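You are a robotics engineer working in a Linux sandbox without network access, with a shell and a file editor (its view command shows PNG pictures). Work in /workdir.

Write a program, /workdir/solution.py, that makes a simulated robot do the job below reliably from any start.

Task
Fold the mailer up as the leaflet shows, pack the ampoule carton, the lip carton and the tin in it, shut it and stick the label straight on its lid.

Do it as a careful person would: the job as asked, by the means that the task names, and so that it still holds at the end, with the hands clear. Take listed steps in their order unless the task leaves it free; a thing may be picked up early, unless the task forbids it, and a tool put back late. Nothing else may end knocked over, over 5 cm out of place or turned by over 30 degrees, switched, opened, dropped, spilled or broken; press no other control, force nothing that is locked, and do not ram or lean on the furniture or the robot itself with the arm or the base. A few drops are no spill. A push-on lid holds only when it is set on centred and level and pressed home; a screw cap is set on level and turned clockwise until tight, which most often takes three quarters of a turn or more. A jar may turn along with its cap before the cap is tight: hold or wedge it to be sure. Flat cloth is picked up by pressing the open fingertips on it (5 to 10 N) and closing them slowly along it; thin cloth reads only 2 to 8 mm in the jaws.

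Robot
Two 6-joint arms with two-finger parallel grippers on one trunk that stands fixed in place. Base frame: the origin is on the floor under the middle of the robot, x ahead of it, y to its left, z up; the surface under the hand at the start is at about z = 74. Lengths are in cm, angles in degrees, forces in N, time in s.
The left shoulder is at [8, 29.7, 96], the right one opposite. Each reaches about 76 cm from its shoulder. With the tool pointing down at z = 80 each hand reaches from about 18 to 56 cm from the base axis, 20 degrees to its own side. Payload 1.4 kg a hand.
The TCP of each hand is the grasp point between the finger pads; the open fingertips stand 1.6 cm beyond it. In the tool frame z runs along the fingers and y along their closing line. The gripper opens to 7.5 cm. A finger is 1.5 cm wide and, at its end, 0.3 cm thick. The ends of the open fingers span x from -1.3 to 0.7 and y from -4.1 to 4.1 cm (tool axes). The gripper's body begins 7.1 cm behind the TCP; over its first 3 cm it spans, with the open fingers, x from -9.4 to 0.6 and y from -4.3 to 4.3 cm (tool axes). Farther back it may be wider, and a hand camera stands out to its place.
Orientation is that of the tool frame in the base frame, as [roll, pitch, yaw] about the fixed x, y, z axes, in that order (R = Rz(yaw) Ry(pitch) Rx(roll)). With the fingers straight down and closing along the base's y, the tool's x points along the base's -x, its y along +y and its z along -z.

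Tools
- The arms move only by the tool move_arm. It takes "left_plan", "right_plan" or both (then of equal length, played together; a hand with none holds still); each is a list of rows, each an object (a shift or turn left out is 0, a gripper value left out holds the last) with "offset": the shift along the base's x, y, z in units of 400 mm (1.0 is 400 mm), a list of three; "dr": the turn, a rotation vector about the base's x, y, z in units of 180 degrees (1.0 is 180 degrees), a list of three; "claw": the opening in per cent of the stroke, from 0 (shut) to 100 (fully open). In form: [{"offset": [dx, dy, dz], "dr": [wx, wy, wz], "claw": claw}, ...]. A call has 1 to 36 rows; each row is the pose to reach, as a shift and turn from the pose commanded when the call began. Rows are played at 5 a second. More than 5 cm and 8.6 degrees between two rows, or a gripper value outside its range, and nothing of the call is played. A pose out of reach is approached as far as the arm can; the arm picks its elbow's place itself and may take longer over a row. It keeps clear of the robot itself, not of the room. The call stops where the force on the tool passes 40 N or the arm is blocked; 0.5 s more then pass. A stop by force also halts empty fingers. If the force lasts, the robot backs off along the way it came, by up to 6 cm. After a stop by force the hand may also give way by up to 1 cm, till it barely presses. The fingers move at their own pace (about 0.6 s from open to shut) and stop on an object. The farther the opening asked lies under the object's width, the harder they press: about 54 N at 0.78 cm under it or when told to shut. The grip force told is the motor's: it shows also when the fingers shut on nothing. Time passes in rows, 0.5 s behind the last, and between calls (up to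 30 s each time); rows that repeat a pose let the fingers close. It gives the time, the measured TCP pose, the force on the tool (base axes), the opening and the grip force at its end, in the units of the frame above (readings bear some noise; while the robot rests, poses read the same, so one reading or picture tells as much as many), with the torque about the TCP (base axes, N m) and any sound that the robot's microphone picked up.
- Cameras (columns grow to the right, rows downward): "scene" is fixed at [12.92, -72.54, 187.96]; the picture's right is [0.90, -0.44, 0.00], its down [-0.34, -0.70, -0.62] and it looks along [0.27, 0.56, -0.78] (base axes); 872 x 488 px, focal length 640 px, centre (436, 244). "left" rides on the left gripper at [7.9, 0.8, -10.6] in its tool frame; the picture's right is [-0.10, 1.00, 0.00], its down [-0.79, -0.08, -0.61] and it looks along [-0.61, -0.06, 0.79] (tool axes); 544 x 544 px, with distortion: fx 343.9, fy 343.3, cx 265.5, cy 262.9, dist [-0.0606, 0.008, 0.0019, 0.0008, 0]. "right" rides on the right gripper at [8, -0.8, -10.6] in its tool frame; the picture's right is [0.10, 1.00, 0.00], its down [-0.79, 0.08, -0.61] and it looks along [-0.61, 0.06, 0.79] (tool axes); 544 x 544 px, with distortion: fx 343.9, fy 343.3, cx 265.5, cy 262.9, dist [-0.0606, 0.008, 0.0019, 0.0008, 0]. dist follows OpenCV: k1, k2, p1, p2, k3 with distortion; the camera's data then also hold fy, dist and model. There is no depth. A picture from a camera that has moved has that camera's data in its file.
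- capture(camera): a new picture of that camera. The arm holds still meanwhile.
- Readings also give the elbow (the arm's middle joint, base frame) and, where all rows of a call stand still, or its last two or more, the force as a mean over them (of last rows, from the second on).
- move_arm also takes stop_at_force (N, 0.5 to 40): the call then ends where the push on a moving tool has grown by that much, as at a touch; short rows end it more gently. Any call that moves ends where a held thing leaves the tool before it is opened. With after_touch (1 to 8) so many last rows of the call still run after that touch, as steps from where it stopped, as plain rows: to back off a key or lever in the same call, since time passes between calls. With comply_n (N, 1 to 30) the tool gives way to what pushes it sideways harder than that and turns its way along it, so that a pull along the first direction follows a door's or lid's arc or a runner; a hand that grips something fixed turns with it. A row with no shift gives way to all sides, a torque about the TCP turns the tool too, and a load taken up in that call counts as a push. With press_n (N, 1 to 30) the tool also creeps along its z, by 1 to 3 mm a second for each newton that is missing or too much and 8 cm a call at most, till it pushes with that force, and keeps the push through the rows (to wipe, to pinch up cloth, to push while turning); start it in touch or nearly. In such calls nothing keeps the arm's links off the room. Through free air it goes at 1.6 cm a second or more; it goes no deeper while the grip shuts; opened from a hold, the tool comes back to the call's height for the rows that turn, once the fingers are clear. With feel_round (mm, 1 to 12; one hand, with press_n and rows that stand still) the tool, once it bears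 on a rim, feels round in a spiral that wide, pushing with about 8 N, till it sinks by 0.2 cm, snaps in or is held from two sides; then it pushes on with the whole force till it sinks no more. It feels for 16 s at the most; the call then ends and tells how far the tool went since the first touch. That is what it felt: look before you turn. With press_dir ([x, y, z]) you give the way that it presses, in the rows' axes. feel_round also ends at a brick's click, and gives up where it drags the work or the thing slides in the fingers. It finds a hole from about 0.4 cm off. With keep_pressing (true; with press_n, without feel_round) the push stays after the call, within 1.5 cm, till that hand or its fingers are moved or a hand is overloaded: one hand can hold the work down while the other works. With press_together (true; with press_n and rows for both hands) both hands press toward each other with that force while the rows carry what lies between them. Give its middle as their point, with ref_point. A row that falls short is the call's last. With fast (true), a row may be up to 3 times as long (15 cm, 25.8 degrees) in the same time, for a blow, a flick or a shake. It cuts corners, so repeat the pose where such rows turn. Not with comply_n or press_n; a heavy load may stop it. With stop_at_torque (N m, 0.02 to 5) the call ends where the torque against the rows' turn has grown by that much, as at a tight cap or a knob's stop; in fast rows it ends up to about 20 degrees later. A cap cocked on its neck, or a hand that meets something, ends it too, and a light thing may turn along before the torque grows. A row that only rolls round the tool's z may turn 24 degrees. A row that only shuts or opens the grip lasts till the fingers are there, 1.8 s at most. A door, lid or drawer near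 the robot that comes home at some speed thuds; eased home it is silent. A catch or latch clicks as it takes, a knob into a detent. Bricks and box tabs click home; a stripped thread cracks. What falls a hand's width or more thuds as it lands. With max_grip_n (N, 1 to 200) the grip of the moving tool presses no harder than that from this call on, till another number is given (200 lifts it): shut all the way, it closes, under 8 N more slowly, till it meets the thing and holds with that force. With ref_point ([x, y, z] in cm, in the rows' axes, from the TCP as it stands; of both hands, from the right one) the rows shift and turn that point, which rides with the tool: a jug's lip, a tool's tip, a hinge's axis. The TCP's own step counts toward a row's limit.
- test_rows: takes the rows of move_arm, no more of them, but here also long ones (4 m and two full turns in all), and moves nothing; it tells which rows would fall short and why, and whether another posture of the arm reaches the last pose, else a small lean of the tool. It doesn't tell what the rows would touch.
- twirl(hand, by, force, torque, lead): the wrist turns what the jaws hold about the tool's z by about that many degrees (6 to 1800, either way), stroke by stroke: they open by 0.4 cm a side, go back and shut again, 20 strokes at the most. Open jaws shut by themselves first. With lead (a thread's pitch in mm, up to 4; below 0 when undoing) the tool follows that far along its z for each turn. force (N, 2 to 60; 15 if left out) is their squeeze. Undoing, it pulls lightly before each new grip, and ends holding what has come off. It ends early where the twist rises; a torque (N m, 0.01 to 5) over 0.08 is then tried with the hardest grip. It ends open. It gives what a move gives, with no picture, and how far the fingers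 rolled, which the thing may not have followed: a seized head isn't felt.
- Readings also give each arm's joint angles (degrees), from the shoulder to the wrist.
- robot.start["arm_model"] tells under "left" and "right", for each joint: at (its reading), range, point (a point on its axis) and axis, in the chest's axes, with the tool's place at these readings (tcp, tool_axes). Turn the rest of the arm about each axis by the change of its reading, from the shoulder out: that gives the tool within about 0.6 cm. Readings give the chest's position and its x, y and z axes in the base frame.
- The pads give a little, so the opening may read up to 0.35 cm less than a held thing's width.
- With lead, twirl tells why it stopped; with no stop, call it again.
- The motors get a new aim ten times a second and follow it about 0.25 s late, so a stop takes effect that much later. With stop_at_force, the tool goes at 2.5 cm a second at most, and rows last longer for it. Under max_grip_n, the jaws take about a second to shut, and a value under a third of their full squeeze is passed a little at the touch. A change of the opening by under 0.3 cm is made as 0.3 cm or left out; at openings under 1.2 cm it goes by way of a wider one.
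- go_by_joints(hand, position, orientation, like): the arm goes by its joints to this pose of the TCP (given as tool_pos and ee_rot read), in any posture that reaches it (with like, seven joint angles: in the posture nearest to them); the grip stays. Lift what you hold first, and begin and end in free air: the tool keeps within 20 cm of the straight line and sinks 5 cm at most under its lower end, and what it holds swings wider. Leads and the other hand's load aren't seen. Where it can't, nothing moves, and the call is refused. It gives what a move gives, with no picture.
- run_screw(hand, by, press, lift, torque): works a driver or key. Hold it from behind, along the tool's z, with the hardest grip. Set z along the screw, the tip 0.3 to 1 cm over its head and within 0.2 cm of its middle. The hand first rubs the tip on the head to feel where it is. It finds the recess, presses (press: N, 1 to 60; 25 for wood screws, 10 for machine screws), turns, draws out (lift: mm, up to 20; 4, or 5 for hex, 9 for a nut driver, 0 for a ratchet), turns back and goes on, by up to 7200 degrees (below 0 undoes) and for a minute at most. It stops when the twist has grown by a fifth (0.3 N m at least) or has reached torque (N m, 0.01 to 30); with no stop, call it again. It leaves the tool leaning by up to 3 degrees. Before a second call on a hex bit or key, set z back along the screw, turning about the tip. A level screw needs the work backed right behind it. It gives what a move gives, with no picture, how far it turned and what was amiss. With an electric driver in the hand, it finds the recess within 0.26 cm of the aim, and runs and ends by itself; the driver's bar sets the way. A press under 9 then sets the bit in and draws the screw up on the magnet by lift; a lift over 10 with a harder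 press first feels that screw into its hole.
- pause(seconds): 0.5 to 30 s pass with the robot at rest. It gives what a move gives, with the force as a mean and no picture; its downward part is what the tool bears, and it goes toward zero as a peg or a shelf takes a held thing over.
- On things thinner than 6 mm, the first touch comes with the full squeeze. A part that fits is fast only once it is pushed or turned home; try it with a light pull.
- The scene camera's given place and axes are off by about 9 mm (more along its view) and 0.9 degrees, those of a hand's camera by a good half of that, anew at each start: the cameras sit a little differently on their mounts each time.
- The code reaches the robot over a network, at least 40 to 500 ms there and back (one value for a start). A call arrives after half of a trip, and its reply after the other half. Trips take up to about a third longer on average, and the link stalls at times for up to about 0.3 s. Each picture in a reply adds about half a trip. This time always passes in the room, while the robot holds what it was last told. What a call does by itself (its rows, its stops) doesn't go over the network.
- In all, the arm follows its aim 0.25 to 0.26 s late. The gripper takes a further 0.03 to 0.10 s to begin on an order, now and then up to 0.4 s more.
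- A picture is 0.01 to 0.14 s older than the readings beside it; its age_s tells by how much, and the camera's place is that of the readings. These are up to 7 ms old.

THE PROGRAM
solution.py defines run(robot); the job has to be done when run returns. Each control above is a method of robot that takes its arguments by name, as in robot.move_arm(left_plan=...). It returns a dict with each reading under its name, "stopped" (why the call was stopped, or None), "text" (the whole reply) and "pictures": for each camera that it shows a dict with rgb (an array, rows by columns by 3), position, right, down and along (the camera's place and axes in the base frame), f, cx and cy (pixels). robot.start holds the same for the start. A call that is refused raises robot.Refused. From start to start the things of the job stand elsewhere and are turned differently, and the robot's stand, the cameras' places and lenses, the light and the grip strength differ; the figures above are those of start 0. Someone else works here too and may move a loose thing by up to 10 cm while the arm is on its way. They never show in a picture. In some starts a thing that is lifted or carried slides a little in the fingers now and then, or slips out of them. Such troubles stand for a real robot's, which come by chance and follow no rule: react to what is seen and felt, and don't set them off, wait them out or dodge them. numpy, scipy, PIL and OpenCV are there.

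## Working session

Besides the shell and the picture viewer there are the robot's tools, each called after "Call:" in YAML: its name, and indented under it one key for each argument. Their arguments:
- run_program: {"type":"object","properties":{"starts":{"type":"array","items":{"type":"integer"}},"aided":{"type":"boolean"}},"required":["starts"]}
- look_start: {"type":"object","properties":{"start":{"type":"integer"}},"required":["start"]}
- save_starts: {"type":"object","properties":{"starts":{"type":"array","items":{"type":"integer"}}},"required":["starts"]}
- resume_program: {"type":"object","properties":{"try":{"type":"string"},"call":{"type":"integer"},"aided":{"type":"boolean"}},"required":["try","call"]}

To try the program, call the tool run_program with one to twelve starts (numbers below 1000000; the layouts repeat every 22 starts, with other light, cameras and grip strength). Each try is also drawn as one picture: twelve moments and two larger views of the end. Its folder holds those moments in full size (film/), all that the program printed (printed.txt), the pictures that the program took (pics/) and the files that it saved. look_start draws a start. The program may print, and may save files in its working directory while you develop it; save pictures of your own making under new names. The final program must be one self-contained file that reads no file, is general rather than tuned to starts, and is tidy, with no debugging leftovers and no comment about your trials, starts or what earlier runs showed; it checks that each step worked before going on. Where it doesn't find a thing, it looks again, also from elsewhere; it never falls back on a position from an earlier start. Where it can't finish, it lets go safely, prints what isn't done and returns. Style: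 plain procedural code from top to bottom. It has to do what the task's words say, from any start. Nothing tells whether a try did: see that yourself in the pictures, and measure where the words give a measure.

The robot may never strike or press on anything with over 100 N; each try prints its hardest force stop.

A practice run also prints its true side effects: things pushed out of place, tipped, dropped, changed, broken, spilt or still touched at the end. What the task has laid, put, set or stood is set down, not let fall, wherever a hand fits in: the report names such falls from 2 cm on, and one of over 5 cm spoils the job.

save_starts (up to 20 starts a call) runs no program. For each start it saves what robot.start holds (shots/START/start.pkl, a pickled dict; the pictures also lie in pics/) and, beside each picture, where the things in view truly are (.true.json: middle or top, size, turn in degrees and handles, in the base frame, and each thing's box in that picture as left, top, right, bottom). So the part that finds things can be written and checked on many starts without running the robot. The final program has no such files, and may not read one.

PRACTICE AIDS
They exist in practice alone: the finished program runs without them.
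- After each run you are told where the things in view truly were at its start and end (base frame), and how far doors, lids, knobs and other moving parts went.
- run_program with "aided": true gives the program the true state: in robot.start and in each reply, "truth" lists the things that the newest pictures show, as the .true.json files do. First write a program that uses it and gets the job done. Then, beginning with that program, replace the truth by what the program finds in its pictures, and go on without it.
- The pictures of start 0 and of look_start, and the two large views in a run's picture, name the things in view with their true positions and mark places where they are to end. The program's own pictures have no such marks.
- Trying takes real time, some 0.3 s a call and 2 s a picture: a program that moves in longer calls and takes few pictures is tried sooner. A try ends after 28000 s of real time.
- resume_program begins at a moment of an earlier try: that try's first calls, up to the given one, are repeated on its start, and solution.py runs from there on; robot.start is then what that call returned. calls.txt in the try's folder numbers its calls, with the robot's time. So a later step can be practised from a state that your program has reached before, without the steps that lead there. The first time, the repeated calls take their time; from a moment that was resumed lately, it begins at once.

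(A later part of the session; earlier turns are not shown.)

```bash
cd /workdir; cat src/40_fold.py
```

```text
# ---------------------------------------------------------------- laying the blank straight

LEFT_EDGE, RIGHT_EDGE = (np.array([(side * FLAP_U, v, 0) for v in (-5, 0, 5)]) for side in (-1, 1))
BEST_X = 38
# Inner corners of the blank that face each other, with room for a fingertip of the left and of the right hand.
CORNER_PAIRS = np.array([np.multiply(pair, (side, 1, 1))[::order] for side, order in product((1, -1), (1, -1)) for pair in (
    [(15.7, -6.25, 0), (-15.7, 6.25, 0)], [(9.35, 23.45, 0), (-15.7, -6.25, 0)], [(9.35, 23.45, 0), (0, -12, 0)])])


def work_pose(x):
    """The straight pose at this distance that leaves room round the blank and suits both arms."""
    def cost(pose):
        blank, left, right = (room_at(placed(pose, points)).min() for points in (BLANK_OUTLINE, LEFT_EDGE, RIGHT_EDGE))
        return 3 * max(2 - blank, 0) + 3 * max(5 - left, 0) + 1.5 * max(5 - right, 0) + 0.25 * abs(pose[1])
    return min((np.array([x, y, -90]) for y in np.arange(-22, 22, 0.5)), key=cost)


def next_pose(goal):
    """Where the next drag should take the blank: nearer to the goal, clear of the other things, on the table."""
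    turn = wrap(goal[2] - S.mailer[2])
    if abs(turn) <= 50:
        return np.r_[goal[:2], S.mailer[2] + turn]
    turn /= np.ceil(abs(turn) / 48)

    def cost(pose):
        total = 0.2 * length(pose[:2] - goal[:2]) + 0.1 * awkwardness(drag_tracks(CORNER_PAIRS, pose)).min()
        for share in (0.35, 0.7, 1):
            points = placed(S.mailer + share * (pose - S.mailer), BLANK_OUTLINE)
            total += max(1.5 - room_at(points).min(), 0) + max(S.edge - 9 - points[:, 0].min(), 0) + max(11 - points[:, 0].min(), 0)
        return total
    shifts = np.arange(-10, 10.1, 1.25)
    return min((np.array([goal[0] + dx, goal[1] + dy, S.mailer[2] + turn]) for dx, dy in product(shifts, shifts)), key=cost)


def drag_tracks(pairs, target):
    """The ways of these pairs of corners over the table, by step, pair and hand."""
    return np.array([placed(pose, pairs) for pose in np.linspace(S.mailer, target, 6)])


def awkwardness(tracks):
    reach = np.maximum(length(tracks[..., :2] - [(37, 14), (37, -14)]) - 5, 0) ** 2 / 10
    off_table = np.maximum(max(S.edge + 2.5, 23.5) - tracks[..., 0], 0)
    blocked = np.maximum(4 - room_at(tracks.reshape(-1, 3)), 0).reshape(reach.shape)
    crossed = np.maximum(12 - (tracks[..., 0, 1] - tracks[..., 1, 1]), 0)
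    return (reach + 9 * off_table + 3 * blocked).max(0).sum(1) + 3 * crossed.max(0)


def drag_ways(hand, pair, target, lean, forward, yaw):
    """A shut finger comes down beside the blank, slides into its corner and takes that along, pushing toward the other hand."""
    R, k = tool(lean, forward, yaw), HANDS.index(hand)
    tracks, mirrored = drag_tracks(pair, target), about(Z, -90) * (OUTWARD[hand], 1, 0)
    first, last = (placed(pose, pair[k] + 1.1 * np.sign(pair[k])) for pose in (S.mailer, target))
    ahead, across = np.gradient(tracks[:, k], axis=0) @ mirrored, (tracks[:, 1 - k] - tracks[:, k]) @ mirrored
    squeezes = 4.5 * across / length(across)[:, None] - 4 * Z
    pushes = squeezes + 2 * ahead / np.maximum(length(ahead), 0.15)[:, None]
    steps = [(first, 9, 0 * Z), (first, 1.5, 0 * Z), (first, 0, 0 * Z), (first, 0, -4 * Z), (tracks[0, k], 0, squeezes[0]),
             *((p, 0, push) for p, push in zip(tracks[:, k], pushes)), (tracks[-1, k], 0, squeezes[-1]), (last, 0.2, 0 * Z), (last, 1, 0 * Z)]
    return [at(hand, (0, 0, dip(R) + z), R, push=push, pose=(*p[:2], -90)) for p, z, push in steps]


def drag(target):
    """The hands take the flat blank between two of its inner corners and slide it to the target pose."""
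    pair = CORNER_PAIRS[awkwardness(drag_tracks(CORNER_PAIRS, target)).argmin()]
    postures, other = {}, None
    for hand in HANDS:
        postures[hand] = choose(hand, lambda **posture: drag_ways(hand, pair, target, **posture), obstacles(), other,
                                lean=(5, 12, -3, 20), forward=(5, 12, -3, 20, -10, 28), yaw=(0, 20, 40, 70))
        other = swept(hand, drag_ways(hand, pair, target, **postures[hand]))
    arrive({hand: drag_ways(hand, pair, target, **postures[hand])[0] for hand in HANDS})
    for hand in HANDS:
        look(hand)
    plans = {hand: drag_ways(hand, pair, target, **postures[hand]) for hand in HANDS}
    together({hand: ways[:2] for hand, ways in plans.items()}, 3, settle=0)
    together({hand: ways[2:4] for hand, ways in plans.items()}, 0.6, settle=0)
    if move({hand: ways[4:] for hand, ways in plans.items()}, 1.0, settle=0):
        S.mailer = target
    together({hand: [shifted(S.aim[hand], 9 * Z)] for hand in HANDS}, 3, settle=0)


def lay_straight(x, slack=1.0):
    goal = work_pose(x)
    for tries in range(9):
        if (abs(wrap(goal - S.mailer)) < np.array([0.9, 1.8, 4.5]) * (slack + tries / 8)).all():
            return
        drag(next_pose(goal))
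        if not find_mailer([picture(hand) for hand in HANDS]) and not find_mailer(look_from(LOOKOUTS[1:2])):
            raise Failed('the blank was lost from sight')
    raise Failed('the blank could not be laid straight')


# ---------------------------------------------------------------- creasing flaps that lie on the table

def hold_down(hand, places, avoid, sweeps=(), push=(0, 0, -25)):
    """Presses the mailer on the table with the shut fingers, out of the way of the other hand's waypoints."""
    def make(place, lean, forward, turn):
        R = tool(lean, forward, *turn)
        return [at(hand, (*place, z + CARD + dip(R)), R, push=share * np.array(push)) for z, share in ((9, 0), (1.8, 0), (-0.1, 0), (-0.1, 1))]
    chosen = choose(hand, make, obstacles(sweeps=sweeps), swept(OTHER[hand], avoid), place=places, lean=(20, 30, 10, 40),
                    forward=(10, 0, 20, -10), turn=((0, 0), (0, 45), (0, 90), (-25, 0), (25, 0), (25, 90), (-50, 0)))
    arrive({hand: make(**chosen)[0], OTHER[hand]: avoid[0]})
    look(hand)
    ways = make(**chosen)
    stroke(hand, ways[:2], cm=3, settle=0)
    stroke(hand, ways[2:], cm=0.7)


def let_go(hand):
    here = S.aim[hand]
    stroke(hand, [shifted(here, 0.3 * Z), shifted(here, 8.5 * Z)], cm=2.5, settle=0)


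# A flap that lies on the table: a point of its hinge, the way it runs from there and how far.
Flap = namedtuple('Flap', 'hinge runs span')


def round_hinge(flap, angle, radius, behind=0.45, lowest=0.5):
    """The place just behind the flap's outer face at this angle and distance from its hinge."""
    c, s = cos_sin(angle)
    place = flap.hinge + flap.runs * (radius * c + behind * s)
    return place + Z * max(CARD / 2 + radius * s - behind * c, lowest)


def leaning(flap, R, lean):
    return about(np.cross(flap.runs, Z), -lean) @ R


def pry_ways(hand, flap, R, floor=0.0, edge=0.0):
    """The upright finger meets the table beside the flap, pushes on its edge and lifts it by friction."""
    def beside(out, z, inward=0, down=0):
        return at(hand, flap.hinge + flap.runs * (flap.span + 0.3 + out) + z * Z, R, push=-inward * flap.runs - down * Z)
    lift = []
    for angle in np.linspace(0, 48, 4):
        c, s = cos_sin(angle)
        lift.append(at(hand, flap.hinge + flap.runs * (0.3 + edge + flap.span * c) + Z * (floor + 0.3 + flap.span * s), R,
                       push=-7.5 * (c * flap.runs + 0.3 * s * Z)))
    return SimpleNamespace(over=[beside(1.3, 9), beside(1.3, 3)], touch=[beside(1.3, dip(R)), beside(1.3, dip(R) - 0.1, down=6)],
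                           push=[beside(1.3, floor, 2, 4), beside(0, floor, 10, 4), beside(0, floor, 7.5, 3)], lift=lift,
                           leave=[beside(0.5, 0.75 * flap.span + 0.5), beside(1.8, 0.6 * flap.span)])


def joined(parts):
    return [way for ways in vars(parts).values() for way in ways]


def pry(hand, flap, R):
    ways = pry_ways(hand, flap, R)
    stroke(hand, ways.over[1:] + ways.touch, cm=0.8)
    floor = tip_on_mailer(hand)[2]
    stroke(hand, pry_ways(hand, flap, R, floor).push, cm=0.6)
    edge = np.clip((tip_on_mailer(hand) - flap.hinge) @ flap.runs - flap.span - 0.3, -0.8, 0.8)
    log('floor %.2f edge %.2f' % (floor, edge))
    ways = pry_ways(hand, flap, R, floor, edge)
    stroke(hand, ways.lift, cm=1.6, settle=0)
    stroke(hand, ways.leave + ways.over[1:], cm=2)


def scoop_ways(hand, flap, R, leans, radius, top):
    """The leaning finger gets under the raised edge and carries the flap round its hinge to the top angle."""
    def way(angle, distance, push=(0, 0, 0)):
        tilted = leaning(flap, R, np.interp(angle, (0, 70), leans))
        return at(hand, round_hinge(flap, angle, distance, lowest=dip(tilted) + 0.15), tilted, push=push)
    span = flap.span
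    enter = [way(30, span + 3), way(0, span + 1.5), way(0, span - 0.6), way(20, span - 0.9), way(40, span - 1.4)]
    carry = [way(angle, radius) for angle in np.linspace(60, top, 2 + int(top - 60) // 18)]
    if top < 170:
        return SimpleNamespace(enter=enter, carry=carry, leave=[way(top - 25, span), way(top - 40, span + 3)])
    return SimpleNamespace(enter=enter, carry=carry + [way(top + 3, radius, -4 * Z)],
                           leave=[way(150, radius), way(120, radius), way(95, radius + 0.5), way(72, span + 0.5), way(62, span + 4)])


def crease(hand, name, flap, postures, radius, top, hold_places, guesses, pressed=0.0):
    """Lifts a flap off the table and folds it to the top angle, while the other hand holds the blank down."""
    S.unsure = list(guesses)
    cloud = obstacles(without=[name])
    upright = choose(hand, lambda R: joined(pry_ways(hand, flap, R)), cloud, None, R=postures)['R']
    scoop = choose(hand, lambda R, leans: joined(scoop_ways(hand, flap, R, leans, radius, top)), cloud, None,
                   R=postures, leans=[(45, 45), (35, 40), (25, 35)])
    path = joined(pry_ways(hand, flap, upright)) + joined(scoop_ways(hand, flap, radius=radius, top=top, **scoop))
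    hold_down(OTHER[hand], hold_places, path, [{name: angle} for angle in np.arange(90, top + 1, 40)])
    stroke(hand, pry_ways(hand, flap, upright).over, cm=3)
    look(hand, spread=STILL)
    for _ in range(4):
        if edge_height(name) < 1.1:
            pry(hand, flap, upright)
            look(hand, {name: (S.folds[name], 20)})
    if edge_height(name) < 1.1:
        raise Failed(f'the {name} did not come off the table')
    ways = scoop_ways(hand, flap, radius=radius, top=top, **scoop)
    stroke(hand, ways.enter[:1], cm=3, settle=0)
    stroke(hand, ways.enter[1:] + ways.carry, settle=1 + round(5 * pressed))
    stroke(hand, ways.leave, cm=1.8)
    look(hand, guesses)
    let_go(OTHER[hand])


# Ways to pry up the front wall: the push, and the hand's lean, yaw and forward tilt at first, in between and for the lift.
ROCKING = (8.5, (-3, 14, 8), (28, 14, 8), (28, -4, 20))
WIDE_ROCKING = (9, (-3, 24, 3), (30, 24, 3), (30, -4, 20))
RUBBING = (11, (0, 0, 2), (0, 0, 2), (0, 0, 2))


def front_wall_pry_ways(u, manner=ROCKING, floor=0.0, edge=0.0):
    """The pad of one open finger meets the wall's edge. Rocked on its corner, the finger becomes a ramp under that edge."""
    def way(radius, z, inward, down, posture, gap=6):
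        lean, yaw, forward = posture
        R = about(Z, -yaw) @ about(X, forward) @ tool(lean, spin=90)
        place = (u + 0.55 * (1 - cos_sin(lean)[0]), -FLOOR_V - radius, z + 0.5 * abs(R[2, 0]))
        return at('right', place, R, gap, inward * Y - down * Z, finger=-Y)
    push, first, rocked, ramp = manner
    lift = [way(edge + WALL * c - 0.1, floor - 0.7 + WALL * s, push * (1 - 0.45 * s), -2 * s, ramp, 6 - 3 * s)
            for c, s in map(cos_sin, range(14, 71, 14))]
    return SimpleNamespace(
        over=[way(8.2, 9, 0, 0, first), way(8.2, 2, 0, 0, first)], touch=[way(8.2, 0.1, 0, 0, first), way(8.2, 0, 0, 6, first)],
        push=[way(8.2, floor, 2, 4, first), way(6.9, floor, push + 1, 4, first), way(6.9, floor, push, 4, first)],
        rock=[way(WALL + edge, floor, push, 3, posture) for posture in (rocked, ramp)], lift=lift,
        leave=[way(5, 7, 0, 0, ramp, 3.2), way(8.2, 9, 0, 0, first)])


def pry_front_wall(u, manner):
    ways = front_wall_pry_ways(u, manner)
    stroke('right', ways.over, cm=3, settle=0)
    stroke('right', ways.touch, cm=0.7)
    floor = tip_on_mailer('right')[2] - ways.touch[1].p[2] + TABLE
    stroke('right', front_wall_pry_ways(u, manner, floor).push, cm=0.6)
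    edge = np.clip((S.aim['right'].p - as_true('right', reading('right')).p) @ about(Z, S.mailer[2])[:, 1], -0.8, 0.8)
    log('floor %.2f edge %.2f' % (floor, edge))
    ways = front_wall_pry_ways(u, manner, floor, edge)
    stroke('right', ways.rock, settle=0)
    stroke('right', ways.lift, settle=0)
    stroke('right', ways.leave, cm=2)


def front_wall_fold_ways(u, lean, forward):
    """The shut fingers carry the raised wall over until it nearly lies on the floor, so that it springs back to upright."""
    def way(angle, radius=5.0, force=0.0):
        c, s = cos_sin(angle)
        place = round_hinge(Flap(np.array([u, -FLOOR_V, 0]), -Y, WALL), angle, radius)
        return at('right', place, tool(lean, np.interp(radius, (5, 8), (28, forward)), spin=90), push=force * (s * Y + c * Z))
    return SimpleNamespace(enter=[way(50, 12), way(20, 8.5), way(15, 6.5), way(40, 5.8, 3)],
                           carry=[way(angle, force=angle / 20) for angle in (60, 80, 100, 120, 140, 160, 175)] + [way(175, force=15)],
                           leave=[way(175, force=6), way(150, force=4), way(120, force=2), way(95), way(80), way(70, 8), way(70, 11)])


def fold_front_wall():
    """The blank lies either with room for a finger before the wall, or with the wall over the table's edge."""
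    parts = S.unsure = ['front wall', 'left front ear', 'right front ear']
    if S.folds['front wall'] < 14:
        lay_straight(S.edge + 9.5 if S.edge >= 27 else max(S.edge + 15.8, 37.3))
    u = min((2.4, -2.4, 4, -4, -6), key=lambda u: abs(placed(S.mailer, (u, 0, 0))[1] + 2))
    chosen = choose('right', lambda **choice: joined(front_wall_fold_ways(**choice)), obstacles(without=parts), None,
                    u=(u + 4.5,), lean=(28, 20), forward=(18, 10, 3))
    path = joined(front_wall_pry_ways(u)) + joined(front_wall_fold_ways(**chosen))
    hold_down('left', [(-u + side, 3.8) for side in (0, 1, 2)], path, [{'front wall': 90}], (0, -4, -22))
    look('right')
    for manner in (ROCKING, WIDE_ROCKING, RUBBING, ROCKING, RUBBING):
        if S.folds['front wall'] < 14 and abs(wrap(S.mailer[2] + 90)) < 15:
            pry_front_wall(u, manner)
            look('right', {'front wall': (S.folds['front wall'], 15, 33)})
    if S.folds['front wall'] < 14:
        raise Failed('the front wall did not come off the table')
    ways = front_wall_fold_ways(**chosen)
    stroke('right', ways.enter[:2], cm=2.5, settle=0)
    stroke('right', ways.enter[2:] + ways.carry, settle=4)
    stroke('right', ways.leave, cm=1.6)
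    look('right', {'front wall': (60, 88), 'left front ear': (-38,), 'right front ear': (0, -38)})
    let_go('left')


def lift_side_flap(hand):
    flap = Flap(np.array([17.5, 0, 0]), X, FLAP_U - 17.5)
    crease(hand, hand + ' inner wall', flap, [tool(0, forward, yaw) for yaw in (0, 15) for forward in (5, 12, 18)], 5, 85,
           [(3, 0), (5, 0), (1, 0)], {hand + ' outer wall': (8,), hand + ' wall top': (12,), hand + ' inner wall': (0, 15)})


def fold_back_ear(hand):
    flap = Flap(np.array([EAR_U, 8.5, 0]), X, 5.1)
    crease(hand, hand + ' back ear', flap, [tool(0, forward, yaw) for yaw in (0, 15, 25) for forward in (8, 15, 22)], 3.5, 172,
           [(3, 4), (5, 3.5)], {hand + ' back ear': (20, 55, 96)}, pressed=1.5)


# ---------------------------------------------------------------- folding flaps that stand

def lead_round(hand, ways):
    """Goes through waypoints whose push is a mere direction, with the force that the crease is felt to need.

    The hand that holds the mailer pushes against it.
    """
    holder, force = S.aim[OTHER[hand]], 0.0
    for way in ways:
        push = force * way.push
        together({hand: [way._replace(push=push)], OTHER[hand]: [holder._replace(push=holder.push - 0.8 * push * (1, 1, 0))]}, 1.5)
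        force = np.clip(felt(hand) @ way.push, 0, 11)


def pinch_fold_ways(hand, hinge, runs, toward, R, radius, start, flat=True):
    """One open finger leads a standing flap round its hinge; both may then press it flat on the panel it hangs on."""
    def way(angle, push=0.0, behind=0.5, room=1.0):
        c, s = cos_sin(angle)
        height = radius * s - behind * c
        gap = height + room if angle > 95 else radius + room
        return at(hand, hinge + runs * (radius * c + behind * s) + toward * height, R, gap, push * (toward * c - runs * s), toward)

    def off(near):
        return shifted(near, -6.5 * near.R[:, 2])
    first = min(start, 20) - 20
    entry = way(first, behind=1.3, room=2.2)
    parts = SimpleNamespace(enter=[off(entry), entry], carry=[way(angle, 1) for angle in (*np.linspace(first + 30, 90, 7), 105, 120)])
    if flat:
        parts.carry.append(way(135, 1))
        parts.close = [way(145, room=0.15)]
        parts.shut = [at(hand, hinge - 0.75 * radius * runs + 0.15 * toward, R)]
        parts.leave = [way(150, room=0.3), way(130), way(110), way(90, behind=1.0), off(way(90, behind=1.0))]
    else:
        parts.close = [way(100)]
        parts.leave = [way(80), way(55, behind=1.0), off(way(55, behind=1.0))]
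    return parts


def pinch_fold(hand, ways, pressed=0.0):
    holder = S.aim[OTHER[hand]]
    stroke(hand, ways.enter, cm=2.5, settle=0)
    lead_round(hand, ways.carry)
    together({hand: ways.close, OTHER[hand]: [holder]})
    if pressed:
        stroke(hand, ways.shut, settle=round(5 * pressed), max_grip_n=40)


def pinch(hand, name, force=200):
    grip(hand, 0, force, wait=0.2)
    if reading(hand).gap < 0.1:
        raise Failed(f'the {hand} hand missed the {name}')


def hold_front_wall(hand, avoid):
    """Takes the front wall from above, sets it a little short of upright and presses it on the table."""
    def make(u, lean):
        R = about(X, 4) @ tool(lean, spin=90)
        return [at(hand, (u, -FLOOR_V - 0.25, z), R, gap, (0, 0, -down))
                for z, gap, down in ((10, 4, 0), (7, 4, 0), (4.5, 3, 0), (4.5, 0, 0), (4.5, 0, 14))]
    chosen = choose(hand, make, obstacles(without=['front wall']), swept(OTHER[hand], avoid), u=(3.5, 5, 6.2), lean=(15, 25, 35))
    arrive({hand: make(**chosen)[0], OTHER[hand]: avoid[0]})
    look(hand)
    ways = make(**chosen)
    stroke(hand, ways[:3], cm=2.5)
    pinch(hand, 'front wall')
    stroke(hand, ways[4:])


def release(hand, gap=3, back=7):
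    stroke(hand, [shifted(S.aim[hand], 0)], settle=0)
    grip(hand, gap)
    stroke(hand, [shifted(S.aim[hand], back * Z)], cm=2.5, settle=0)


def fold_front_ear(hand):
    name = hand + ' front ear'
    S.unsure = [name, 'front wall']

    def make(lean, forward):
        hinge = np.array([EAR_U + 0.3, -FLOOR_V - 0.15, 2.6])
        return pinch_fold_ways(hand, hinge, X, Y, tool(lean, forward, spin=90), 3.6, S.folds[name])
    chosen = choose(hand, lambda **choice: joined(make(**choice)), obstacles(without=[name, 'front wall']), None,
                    lean=(28, 20, 12), forward=(6, 0))
    hold_front_wall(OTHER[hand], joined(make(**chosen)))
    look(hand)
    ways = make(**chosen)
    pinch_fold(hand, ways, pressed=1.0)
    stroke(hand, ways.leave, max_grip_n=200)
    look(hand, {name: (-30, 10, 50, 92)})
    release(OTHER[hand])
```

```bash
cd /workdir; cat src/45_walls.py src/70_run.py
```

```text
# ---------------------------------------------------------------- the back wall and the double side walls

def back_wall_ways(hand, start, end):
    """The fingers take the standing back ear from above and turn with it round the back wall's hinge."""
    def way(angle, gap=0.0, back_off=0.0):
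        R = tool(0, max(angle - start, 2 * back_off))
        pinch = np.array([EAR_U + 0.2, FLOOR_V, CARD / 2]) + about(X, angle) @ (0, 4.9, 2.9)
        return at(hand, pinch + (1.2 - back_off) * R[:, 2], R, gap)
    return SimpleNamespace(take=[way(start, 4, 7), way(start, 4, 4), way(start, 4)],
                           carry=[way(angle) for angle in np.linspace(start, end, 9)],
                           back=[way(angle) for angle in np.linspace(end, 0.5 * (end - 5), 4)],
                           leave=[way(0.5 * (end - 5), 4), way(0.5 * (end - 5), 4, 7)])


def raise_back_wall(hand):
    """Raises the back wall in two goes, as the wrist cannot turn far enough in one, and keeps hold of it."""
    path = joined(back_wall_ways(hand, S.folds['back wall'], 63)) + joined(back_wall_ways(hand, 27, 86))
    hold_down(OTHER[hand], [(3, -1), (5, -1), (1, -1)], path, [{'back wall': angle} for angle in (30, 60, 75, 88)], (0, 0, -8))
    for end in (63, 86)[int(S.folds['back wall'] > 18):]:
        stroke(hand, back_wall_ways(hand, S.folds['back wall'], end).take[:1], cm=2.5)
        look(hand, {'back wall': (S.folds['back wall'],)}, STILL)
        ways = back_wall_ways(hand, S.folds['back wall'], end)
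        stroke(hand, ways.take, cm=2)
        pinch(hand, 'back ear', 40)
        stroke(hand, ways.carry, degrees=5)
        if end < 80:
            stroke(hand, ways.back)
            grip(hand, 4)
            stroke(hand, ways.leave, cm=2.5)
        S.folds['back wall'] = end if end > 80 else 26
    let_go(OTHER[hand])


def roll_ways(hand, forward):
    """The shut fingers raise the side flap; then one holds the outer wall while the other leads the inner wall down."""
    flap = Flap(np.array([FLOOR_U, -0.7, 0]), X, FLAP_U - FLOOR_U)

    def behind(angle, radius, lean, gap):
        R = tool(lean, forward)
        return at(hand, round_hinge(flap, angle, radius, lowest=1.0), R, gap, finger=Z)

    def astride(outer, inner):
        across = np.array(inner) - outer
        R = tool(np.degrees(np.arctan2(across[1], -across[0])), forward)
        return at(hand, ((outer[0] + inner[0]) / 2, flap.hinge[1], (outer[1] + inner[1]) / 2), R, length(across))
    return SimpleNamespace(
        enter=[behind(25, 18, 45, 0), behind(0, 16, 45, 0), behind(0, 12, 45, 0)],
        carry=[behind(20, 11.3, 50, 0), behind(40, 10.8, 58, 2.5), behind(55, 10.6, 62, 5), behind(72, 10.6, 62, 7.3),
               behind(88, 10.6, 62, 7.3), astride((10.5, 3.6), (7.2, 10.2))],
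        roll=[astride((10.45, 3.6), (6.1, 8.8)), astride((10.45, 3.6), (5.7, 7.1)), astride((10.45, 3.6), (6, 5.4)),
              astride((10.45, 3.4), (6.8, 3.7))])


def seating_way(hand, forward, z, gap, down=0):
    """The fingers lie astride the double wall. Tilted by 45 degrees and low down, they bring the palm onto its top."""
    return at(hand, (FLOOR_U + 0.1 - max(gap, 0.9) / 2, np.interp(forward, (28, 45), (0, 3.3)), z), tool(0, forward), gap, (0, 0, -down))


def roll_side(hand):
    """The palm presses on the rolled wall while the fingers bring its tabs over the floor's slots."""
    parts = [f'{hand} {name}' for name in ('outer wall', 'wall top', 'inner wall', 'front ear', 'back ear')]
    S.unsure = ['back wall', *parts]
    chosen = choose(hand, lambda forward: joined(roll_ways(hand, forward)), obstacles(without=parts), standing(OTHER[hand]),
                    forward=(28, 24, 20, 15))
    travel(hand, roll_ways(hand, **chosen).enter[0])
    look(hand, {name: (S.folds[name],) for name in ('back wall', *parts[3:])})
    ways, clicks = roll_ways(hand, **chosen), S.clicks
    stroke(hand, ways.enter, cm=1.8)
    stroke(hand, ways.carry + ways.roll + [seating_way(hand, chosen['forward'], 2, 3.4), seating_way(hand, chosen['forward'], 2, 1.5)])
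    stroke(hand, [seating_way(hand, 45, 2, 1.5)])
    for down, squeeze in ((18, 30), (23, 18), (28, 200), (28, 14)):
        if S.clicks == clicks:
            stroke(hand, [seating_way(hand, 45, 1.4, 1.5), seating_way(hand, 45, 1.4, 1.5, down)], cm=0.6)
            stroke(hand, [seating_way(hand, 45, 1.4, 0, down)], cm=FULL_GAP, settle=8, max_grip_n=squeeze)
    stroke(hand, [seating_way(hand, 45, 1.5, 0, 6)], max_grip_n=200)
    S.folds.update(zip(parts, (90, 84, 96, 92, 92)))
    if S.clicks == clicks:
        raise Failed(f'the tabs of the {hand} wall did not click home')
    S.latched.append(hand)


def roll_left_side():
    """The right hand holds the back wall up by its ear until the left side wall holds it."""
    S.unsure = ['back wall', 'right back ear']
    raise_back_wall('right')
    stroke('right', [S.aim['right']._replace(push=-9 * Z)])
    roll_side('left')
    stroke('right', [shifted(S.aim['right'], 0)])
    grip('right', 3)
    here = S.aim['right']
    stroke('right', [shifted(here, 3 * Z - 4 * here.R[:, 2]), shifted(here, 8 * Z - 6 * here.R[:, 2])], cm=2)
    release('left')
    look('right', {'back wall': (85,), 'right back ear': (92,)})


def take_side_wall(hand):
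    """Pinches a finished side wall from above and presses it on the table."""
    def make(forward, lean):
        return [at(hand, (FLOOR_U - 0.35, -0.5, z), tool(lean, forward), gap, (0, 0, -down))
                for z, gap, down in ((10.5, 3.4, 0), (7.5, 3.4, 0), (2.8, 3.4, 0), (2.8, 0, 9))]
    walls = [f'{hand} {name}' for name in ('outer wall', 'wall top', 'inner wall', 'front ear', 'back ear')]
    chosen = choose(hand, make, obstacles(without=walls), standing(OTHER[hand]), forward=(28, 24, 20, 34), lean=(0, 5))
    travel(hand, make(**chosen)[0])
    look(hand)
    ways = make(**chosen)
    stroke(hand, ways[:3], cm=2)
    pinch(hand, 'side wall')
    stroke(hand, ways[3:])


def slide_box(hand, target):
    """Slides the mailer toward the target pose by a wall that stands."""
    park(OTHER[hand])
    if hand in S.latched:
        take_side_wall(hand)
    else:
        hold_front_wall(hand, [S.aim[OTHER[hand]]])
    held, turn = S.aim[hand], np.clip(wrap(target[2] - S.mailer[2]), -30, 30)
    target, place = np.r_[target[:2], S.mailer[2] + turn], (held.p - placed(S.mailer, np.zeros(3))) @ about(Z, S.mailer[2])
    stroke(hand, [held._replace(push=-2 * Z), Way(placed(target, place), about(Z, turn) @ held.R, -2 * Z, 0)])
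    S.mailer = target
    release(hand)
    look(hand)


def is_off(goal, cm):
    return length(wrap(goal - S.mailer) * (1, 1, 0.4)) > cm


def room_for_right_side():
    """The pose nearest to the present one at which the right hand passes the feeder when it works on the side flap."""
    reach = np.array([(u, v, 0) for u, v in product((26, 31, 36), (-5, 0, 5, 9))])
    left = np.array([(-FLOOR_U - 3, v, 0) for v in (-5, 0, 5)])

    def cost(pose):
        return (3 * max(4 - room_at(placed(pose, reach)).min(), 0) + 3 * max(2 - room_at(placed(pose, left)).min(), 0)
                + 0.2 * abs(pose[1]) + 0.8 * abs(pose[0] - BEST_X) + 3 * max(S.edge + 5 - pose[0], 0))
    return min((np.array([x, y, -90]) for x, y in product(np.arange(BEST_X - 4, BEST_X + 8), np.arange(-10, 25))), key=cost)


def roll_right_side():
    take_side_wall('left')
    roll_side('right')
    release('left')
    release('right')
    look('right')


# ---------------------------------------------------------------- the job

def set_up(robot):
    S.robot, S.reply, S.clicks, S.wariness, S.label_there = robot, robot.start, 0, 0.0, True
    S.aim, S.sent, S.lead, S.places, S.unsure, S.latched, S.packed = {}, {}, {}, {}, [], [], []
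    S.error, S.mount, S.cast, S.load = ({hand: value for hand in HANDS} for value in (NO_ERROR, np.zeros(3), np.zeros(2), NO_LOAD))
    S.doubt = np.diag(np.r_[ARM_SPREAD, ARM_SPREAD, MOVED] ** 2)
    S.mailer, S.folds, S.clutter = np.zeros(3), dict.fromkeys(NAMES[1:], 0.0), np.zeros((0, 3))
    for hand in HANDS:
        start_from_reading(hand, S.reply[hand + '_finger_gap'])


def back_off():
    """Both hands stop pushing, let go and draw back the way that has the most room."""
    S.load = dict.fromkeys(HANDS, NO_LOAD)
    for hand in HANDS:
        start_from_reading(hand, S.sent[hand].gap)
    gaps = {hand: min(reading(hand).gap + 1.8 * (reading(hand).gap > 0.01), FULL_GAP) for hand in HANDS}
    move({hand: [S.aim[hand]._replace(gap=gaps[hand])] for hand in HANDS}, settle=3, max_grip_n=200)
    for hand in sorted(HANDS, key=lambda hand: -S.aim[hand].p[2]):
        here, cloud, other = S.aim[hand], obstacles(), standing(OTHER[hand])

        def crowding(shift):
            arm = swept(hand, [here, shifted(here, shift)])
            return (np.maximum(2 - room_for(arm, cloud, other), 0) ** 2).mean() + 9 * max(-limit_margin(arm.q), 0)
        if here.p[2] < TABLE + 18:
            shifts = [up * Z - back * here.R[:, 2] for up, back in ((9, 0), (5, 5), (2, 9), (0, 10), (5, 0))]
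            move({hand: [shifted(here, min(shifts, key=crowding))]}, cm=1.5)


def fold_next():
    """Takes the next step of folding the box. Tells whether there was one left."""
    if S.folds['front wall'] < 74:
        fold_front_wall()
    elif 'left' not in S.latched:
        goal = work_pose(max(BEST_X, S.edge + 9))
        if is_off(goal, 4.2):
            slide_box('left' if goal[1] + S.mailer[1] > 0 else 'right', goal)
        elif S.folds['right front ear'] < 68:
            fold_front_ear('right')
        elif S.folds['left front ear'] < 68:
            fold_front_ear('left')
        elif edge_height('left inner wall') < 2.2:
            lift_side_flap('left')
        elif S.folds['left back ear'] < 72:
            fold_back_ear('left')
        elif S.folds['right back ear'] < 72:
            fold_back_ear('right')
        else:
            roll_left_side()
    elif 'right' not in S.latched:
        goal = room_for_right_side()
        if is_off(goal, 3):
            slide_box('left', goal)
        elif edge_height('right inner wall') < 2.2:
            lift_side_flap('right')
        else:
            roll_right_side()
    else:
        return False
    return True


def see_through(take_step, most):
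    """Takes steps until none is left. After one that fails, the hands let go and the table is looked over anew."""
    trouble_met, upset = 'it took too many steps', False
    for _ in range(most):
        try:
            if upset:
                back_off()
                survey(S.unsure)
            upset = False
            if not take_step():
                return
        except (Failed, S.robot.Refused) as failure:
            trouble_met, upset = str(failure), True
            print(f'Trying again, as {failure}.')
    raise Failed(trouble_met)
```

```bash
cd /workdir; cat src/35_look.py
```

```text
# ---------------------------------------------------------------- following the mailer

# What is estimated together: the errors of both arms and the mailer's pose. S.doubt is its covariance.
PARTS = {'left': slice(0, 12), 'right': slice(12, 24), 'mailer': slice(24, 27)}
ARM_SPREAD = np.array([0.8, 0.8, 1.2, 3.5, 2, 3.5, 1.1, 0.8, 0.5, 0.6, 0.7, 0.4])
POSTURE_SPREAD = np.array([0.1, 0.1, 0.1, 0.22, 0.22, 0.22, 0, 0, 0])
STILL, NUDGED, MOVED = (0.12, 0.12, 0.3), (1, 1, 4), (8, 8, 25)


def picture(hand):
    return view_of(hand, S.robot.capture(camera=hand)['pictures'][hand])


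def bearing(view):
    """How the fingertips' error and the mailer's pose depend on what is estimated."""
    q = joints_of(view.hand, [view.read[view.hand]])
    p, R = tip_poses(view.hand, q + 0.01 * np.eye(6), S.error[view.hand])
    slopes = np.zeros((9, len(S.doubt)))
    slopes[:6, PARTS[view.hand]] = np.c_[np.c_[p - view.tips.p, turn_between(view.tips.R, R)].T / 0.01, np.eye(6)]
    slopes[6:, PARTS['mailer']] = np.eye(3)
    return slopes


def best_fit(view, poses, guesses, spread):
    """Fits the mailer from each of these poses, and then from each guess at a fold."""
    place_camera(view)
    fit = SimpleNamespace(view=view, slopes=bearing(view), all_doubt=S.doubt + np.diag(np.r_[np.zeros(24), spread] ** 2))
    fit.prior = fit.slopes @ fit.all_doubt @ fit.slopes.T + np.diag(POSTURE_SPREAD ** 2)
    doubt = np.diag(np.r_[np.zeros(9), [14 if name in guesses else 3 for name in NAMES[1:]]] ** 2)
    doubt[:9, :9] = fit.prior

    def tried(pose, folds, **options):
        result = fitted(view, np.r_[np.zeros(6), pose, [folds[name] for name in NAMES[1:]]], doubt, **options)
        return result.merit, pose, folds, result
    folds = {**S.folds, **{name: angles[0] for name, angles in guesses.items()}}
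    if len(poses) > 3:
        rough = sorted((tried(pose, folds, scales=(45, 32, 22, 14, 9)) for pose in poses), key=lambda t: -t[0])
        poses = [result.state[6:9] for *_, result in rough[:3]]
    best = max((tried(pose, folds) for pose in poses), key=lambda t: t[0])
    for name, angles in guesses.items():
        rival = max([best] + [tried(best[1], {**best[2], name: angle}) for angle in angles[1:]], key=lambda t: t[0])
        best = rival if rival[0] > best[0] + 0.012 else best
    vars(fit).update(vars(best[3]), pose=best[1], guessed=list(guesses))
    return fit


def learn(fit):
    """Takes a fit over into the estimates, if it explains its picture."""
    if fit.share < 0.3 or fit.stray > 0.2:
        return False
    gain = fit.all_doubt @ fit.slopes.T @ np.linalg.inv(fit.prior)
    change = gain @ (fit.state[:9] - np.r_[np.zeros(6), fit.pose])
    S.doubt = fit.all_doubt - gain @ (fit.prior - fit.doubt[:9, :9]) @ gain.T
    S.mailer = np.r_[fit.state[6:8], wrap(fit.state[8] + 90) - 90]
    for hand in HANDS:
        aim = as_read(hand, S.aim[hand])
        S.error[hand] = S.error[hand] + change[PARTS[hand]]
        S.aim[hand] = as_true(hand, aim)
    for name, angle, variance in zip(NAMES[1:], fit.state[9:], np.diag(fit.doubt)[9:]):
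        if name in fit.guessed or variance < 2:
            S.folds[name] = angle
    place_camera(fit.view)
    return True


def look(hand, guesses=None, spread=NUDGED):
    """Takes a picture and brings the mailer's pose and folds up to date.

    Guesses are angles that folds may have; the first holds unless the picture speaks for another.
    """
    view = picture(hand)
    if not learn(best_fit(view, [S.mailer], guesses or {}, spread)):
        raise Failed('the mailer is not as expected')
    return view


# ---------------------------------------------------------------- finding the other things

# Length, width and height, in the order of packing.
GOODS = {'ampoule carton': (11.5, 5.2, 1.6), 'lip carton': (8.5, 4.6, 1.6), 'tin': (5.6, 5.6, 1.7)}
TRAY_FLOOR = 0.4
LABEL_HALF = np.array([3.0, 4.0])


def block(long, wide, low, high):
    return np.array([*product((-long / 2, long / 2), (-wide / 2, wide / 2), (low, high))])


def outlines(view, mask, least=150, thinnest=1):
    """For each patch of a mask, largest first: its pixels' middle and those points of its outline that are its own."""
    mask = cv2.morphologyEx(cv2.morphologyEx(mask.astype(np.uint8), cv2.MORPH_OPEN, disc(1)), cv2.MORPH_CLOSE, disc(4))
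    cv2.drawContours(mask, cv2.findContours(mask, cv2.RETR_EXTERNAL, cv2.CHAIN_APPROX_NONE)[0], -1, 1, cv2.FILLED)
    contours = cv2.findContours(cv2.morphologyEx(mask, cv2.MORPH_OPEN, disc(thinnest)), cv2.RETR_EXTERNAL, cv2.CHAIN_APPROX_NONE)[0]
    patches = [c[:, 0].astype(float) for c in sorted(contours, key=cv2.contourArea, reverse=True) if cv2.contourArea(c) > least]
    return [(points.mean(0), points[in_sight(view, points)]) for points in patches]


def outside_by(view, corners, pixels):
    """How many pixels each of these lies outside the outline of a convex body."""
    shown = projected(view, view.eye, corners)[0]
    hull = shown[cv2.convexHull(np.float32(shown), returnPoints=False)[:, 0]]
    normals = (np.roll(hull, -1, 0) - hull)[:, ::-1] * (1, -1)
    normals /= np.maximum(length(normals), 1e-9)[:, None]
    return (pixels @ normals.T - (hull * normals).sum(1)).max(1) + 0.5


def fitted_body(view, corners, middle, pixels):
    """The pose on the table of a convex body with this outline, and the share of a whole outline that bears it out."""
    place = on_level(view, middle[None], corners[:, 2].max())[0]

    def misses(pose):
        return outside_by(view, placed(pose, corners), pixels)
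    fits = [least_squares(misses, (*place[:2], yaw), x_scale=(1, 1, 10), loss='soft_l1', max_nfev=20) for yaw in (0, 45, 90, 135)]
    pose = least_squares(misses, min(fits, key=lambda fit: fit.cost).x, x_scale=(1, 1, 10), loss='cauchy', max_nfev=20).x
    whole = cv2.arcLength(cv2.convexHull(np.float32(projected(view, view.eye, placed(pose, corners))[0])), True)
    return pose, ((abs(misses(pose)) < 2.2).sum() - (misses(pose) > 5).sum()) / (0.9 * whole)


def find_label(views):
    """The label is a white rectangle at the feeder's height, with the dark feeder round it. It faces the robot."""
    found = [(0.35, None)]
    inside, around = ([(u, v, FEEDER_TOP) for u, v in spots] for spots in (product((-2, 0, 2), (0, 2, 3)), product((-4.3, 4.3), (1, 3, 5.5))))
    for view in views:
        for middle, pixels in outlines(view, view.colours['white'], 600, 6)[:8]:
            if len(pixels) > 60:
                pose, share = fitted_body(view, block(*2 * LABEL_HALF, FEEDER_TOP - 0.01, FEEDER_TOP), middle, pixels)
                pose[2] = wrap(pose[2] + 90, 180) - 90
                light, dark = (np.median(at_pixels(view.bright, projected(view, view.eye, placed(pose, spots))[0])) for spots in (inside, around))
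                if dark < 0.6 * light:
                    found.append((share, pose))
    pose = max(found, key=lambda pair: pair[0])[1]
    if pose is not None:
        S.places.update(label=pose, feeder=np.r_[placed(pose, (0, 4.3, 0))[:2], pose[2]])
    return pose is not None


def body_of(name, level):
    long, wide, high = GOODS[name]
    if long > wide:
        return block(long, wide, level, level + high)
    return np.array([(*np.multiply(cos_sin(angle), wide / 2), z) for angle in range(0, 360, 15) for z in (level, level + high)])


def find_good(views, name, level=TRAY_FLOOR):
    """The pose of one of the goods, told by its colour, or None."""
    found = [fitted_body(view, body_of(name, level), middle, pixels)
             for view in views for middle, pixels in outlines(view, view.colours[name])[:2] if len(pixels) > 30]
    return max([(None, 0.4), *found], key=lambda pair: pair[1])[0]


# ---------------------------------------------------------------- looking over the table

# The table as a grid of square centimetres.
TABLE_CELLS = np.stack(np.meshgrid(np.arange(10, 100), np.arange(-70, 70), [TABLE]), -1)[:, :, 0]
# Where the hands look from: place of the right hand, and its lean, forward tilt, yaw and spin.
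LOOKOUTS = [((33, -33, 26), (0, 6, 0, 0)), ((32, -15, 26), (15, 5, 10, 0)), ((36, -15, 22), (15, 0, 0, 90))]
FURTHER_LOOKOUTS = [((36, -46, 26), (0, 12, 0, 0)), ((36, -22, 30), (-15, 22, 0, 0))]


def map_table(views):
    """Finds the table's front edge, the places where something stands on it, and the room round them."""
    cells = TABLE_CELLS.reshape(-1, 3)
    free, taken = np.zeros((2, len(cells)))
    for view in views:
        pixels, depth = projected(view, view.eye, cells)
        seen = in_sight(view, pixels) & (depth > 5)
        axes, _, seen_from = posed(np.r_[np.zeros(6), S.mailer, [S.folds[name] for name in NAMES[1:]]], view.eye[0])
        hidden = np.isfinite(first_hit(axes, seen_from, cells - view.eye[0]))
        wood = at_pixels(view.colours['wood'], pixels)
        free += seen & wood
        taken += seen & ~wood & ~hidden
    free, taken = (image.reshape(TABLE_CELLS.shape[:2]) for image in (free, taken))
    ahead = TABLE_CELLS[0, :, 0]
    bare = (free > 0.3 * taken)[25:-25].sum(0) > 0.5 * (free + taken > 0)[25:-25].sum(0)
    S.edge = ahead[bare.argmax()]
    clutter = cv2.morphologyEx(np.uint8((taken > 4 * free) & (ahead > S.edge + 1)), cv2.MORPH_OPEN, np.ones((3, 3), np.uint8))
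    S.clutter = TABLE_CELLS[clutter > 0]
    S.room = cv2.distanceTransform(1 - clutter, cv2.DIST_L2, 5) - cv2.distanceTransform(clutter, cv2.DIST_L2, 5) - 0.5 + clutter


def room_at(points):
    return at_pixels(S.room, points[:, :2] - TABLE_CELLS[0, 0, :2])


def search_poses(view):
    """Poses round the middle of the card in a picture, in all turns."""
    height = mailer_points(S.folds)[:, 2].mean() - TABLE
    points = on_level(view, view.grid[view.on_card], height)
    middle = np.average(points, 0, length(points - view.eye[0]) ** 3)
    own = (mailer_points(S.folds).mean(0) - placed(S.mailer, np.zeros(3))) @ about(Z, S.mailer[2])
    return [np.r_[(middle - about(Z, yaw) @ own)[:2], yaw] for yaw in range(0, 360, 15)]


def look_from(lookouts):
    views = []
    for (x, y, z), posture in lookouts:
        arrive({hand: at(hand, (-y, x, z), tool(*posture), FULL_GAP, pose=(0, 0, -90)) for hand in HANDS})
        views += [picture(hand) for hand in HANDS]
    return views


def find_mailer(views, unsure=()):
    """Searches these views for the mailer, and for the angles of the folds that are unsure. Tells whether it was found."""
    found = False
    for view in sorted(views, key=lambda view: -len(view.edges)):
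        place_camera(view)
        if len(view.edges) > 150:
            guesses = {name: (S.folds[name], *range(-30 if 'ear' in name else 0, 121, 30)) for name in unsure}
            fit = best_fit(view, [S.mailer], guesses, STILL if found else MOVED)
            if not found and fit.merit < 0.55:
                fit = max(fit, best_fit(view, search_poses(view), guesses, MOVED), key=lambda fit: fit.merit)
            found |= learn(fit)
    return found


def survey(unsure=()):
    """Looks over the table from several places. This also tells how far the hands and their cameras are off."""
    views = []
    for lookouts in (LOOKOUTS, FURTHER_LOOKOUTS):
        views += look_from(lookouts)
        for hand in HANDS:
            errors = [error for error in (mount_error(view) for view in views if view.hand == hand) if error is not None]
            S.mount[hand] = np.median(errors, 0) if errors else S.mount[hand]
        found = find_mailer(views, unsure)
        for view in views:
            place_camera(view)
        if found and (not S.label_there or find_label([view for view in views if view.hand == 'right'])):
            map_table(views)
            return views
    raise Failed('the label is not to be seen' if found else 'the mailer is not to be seen')
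```

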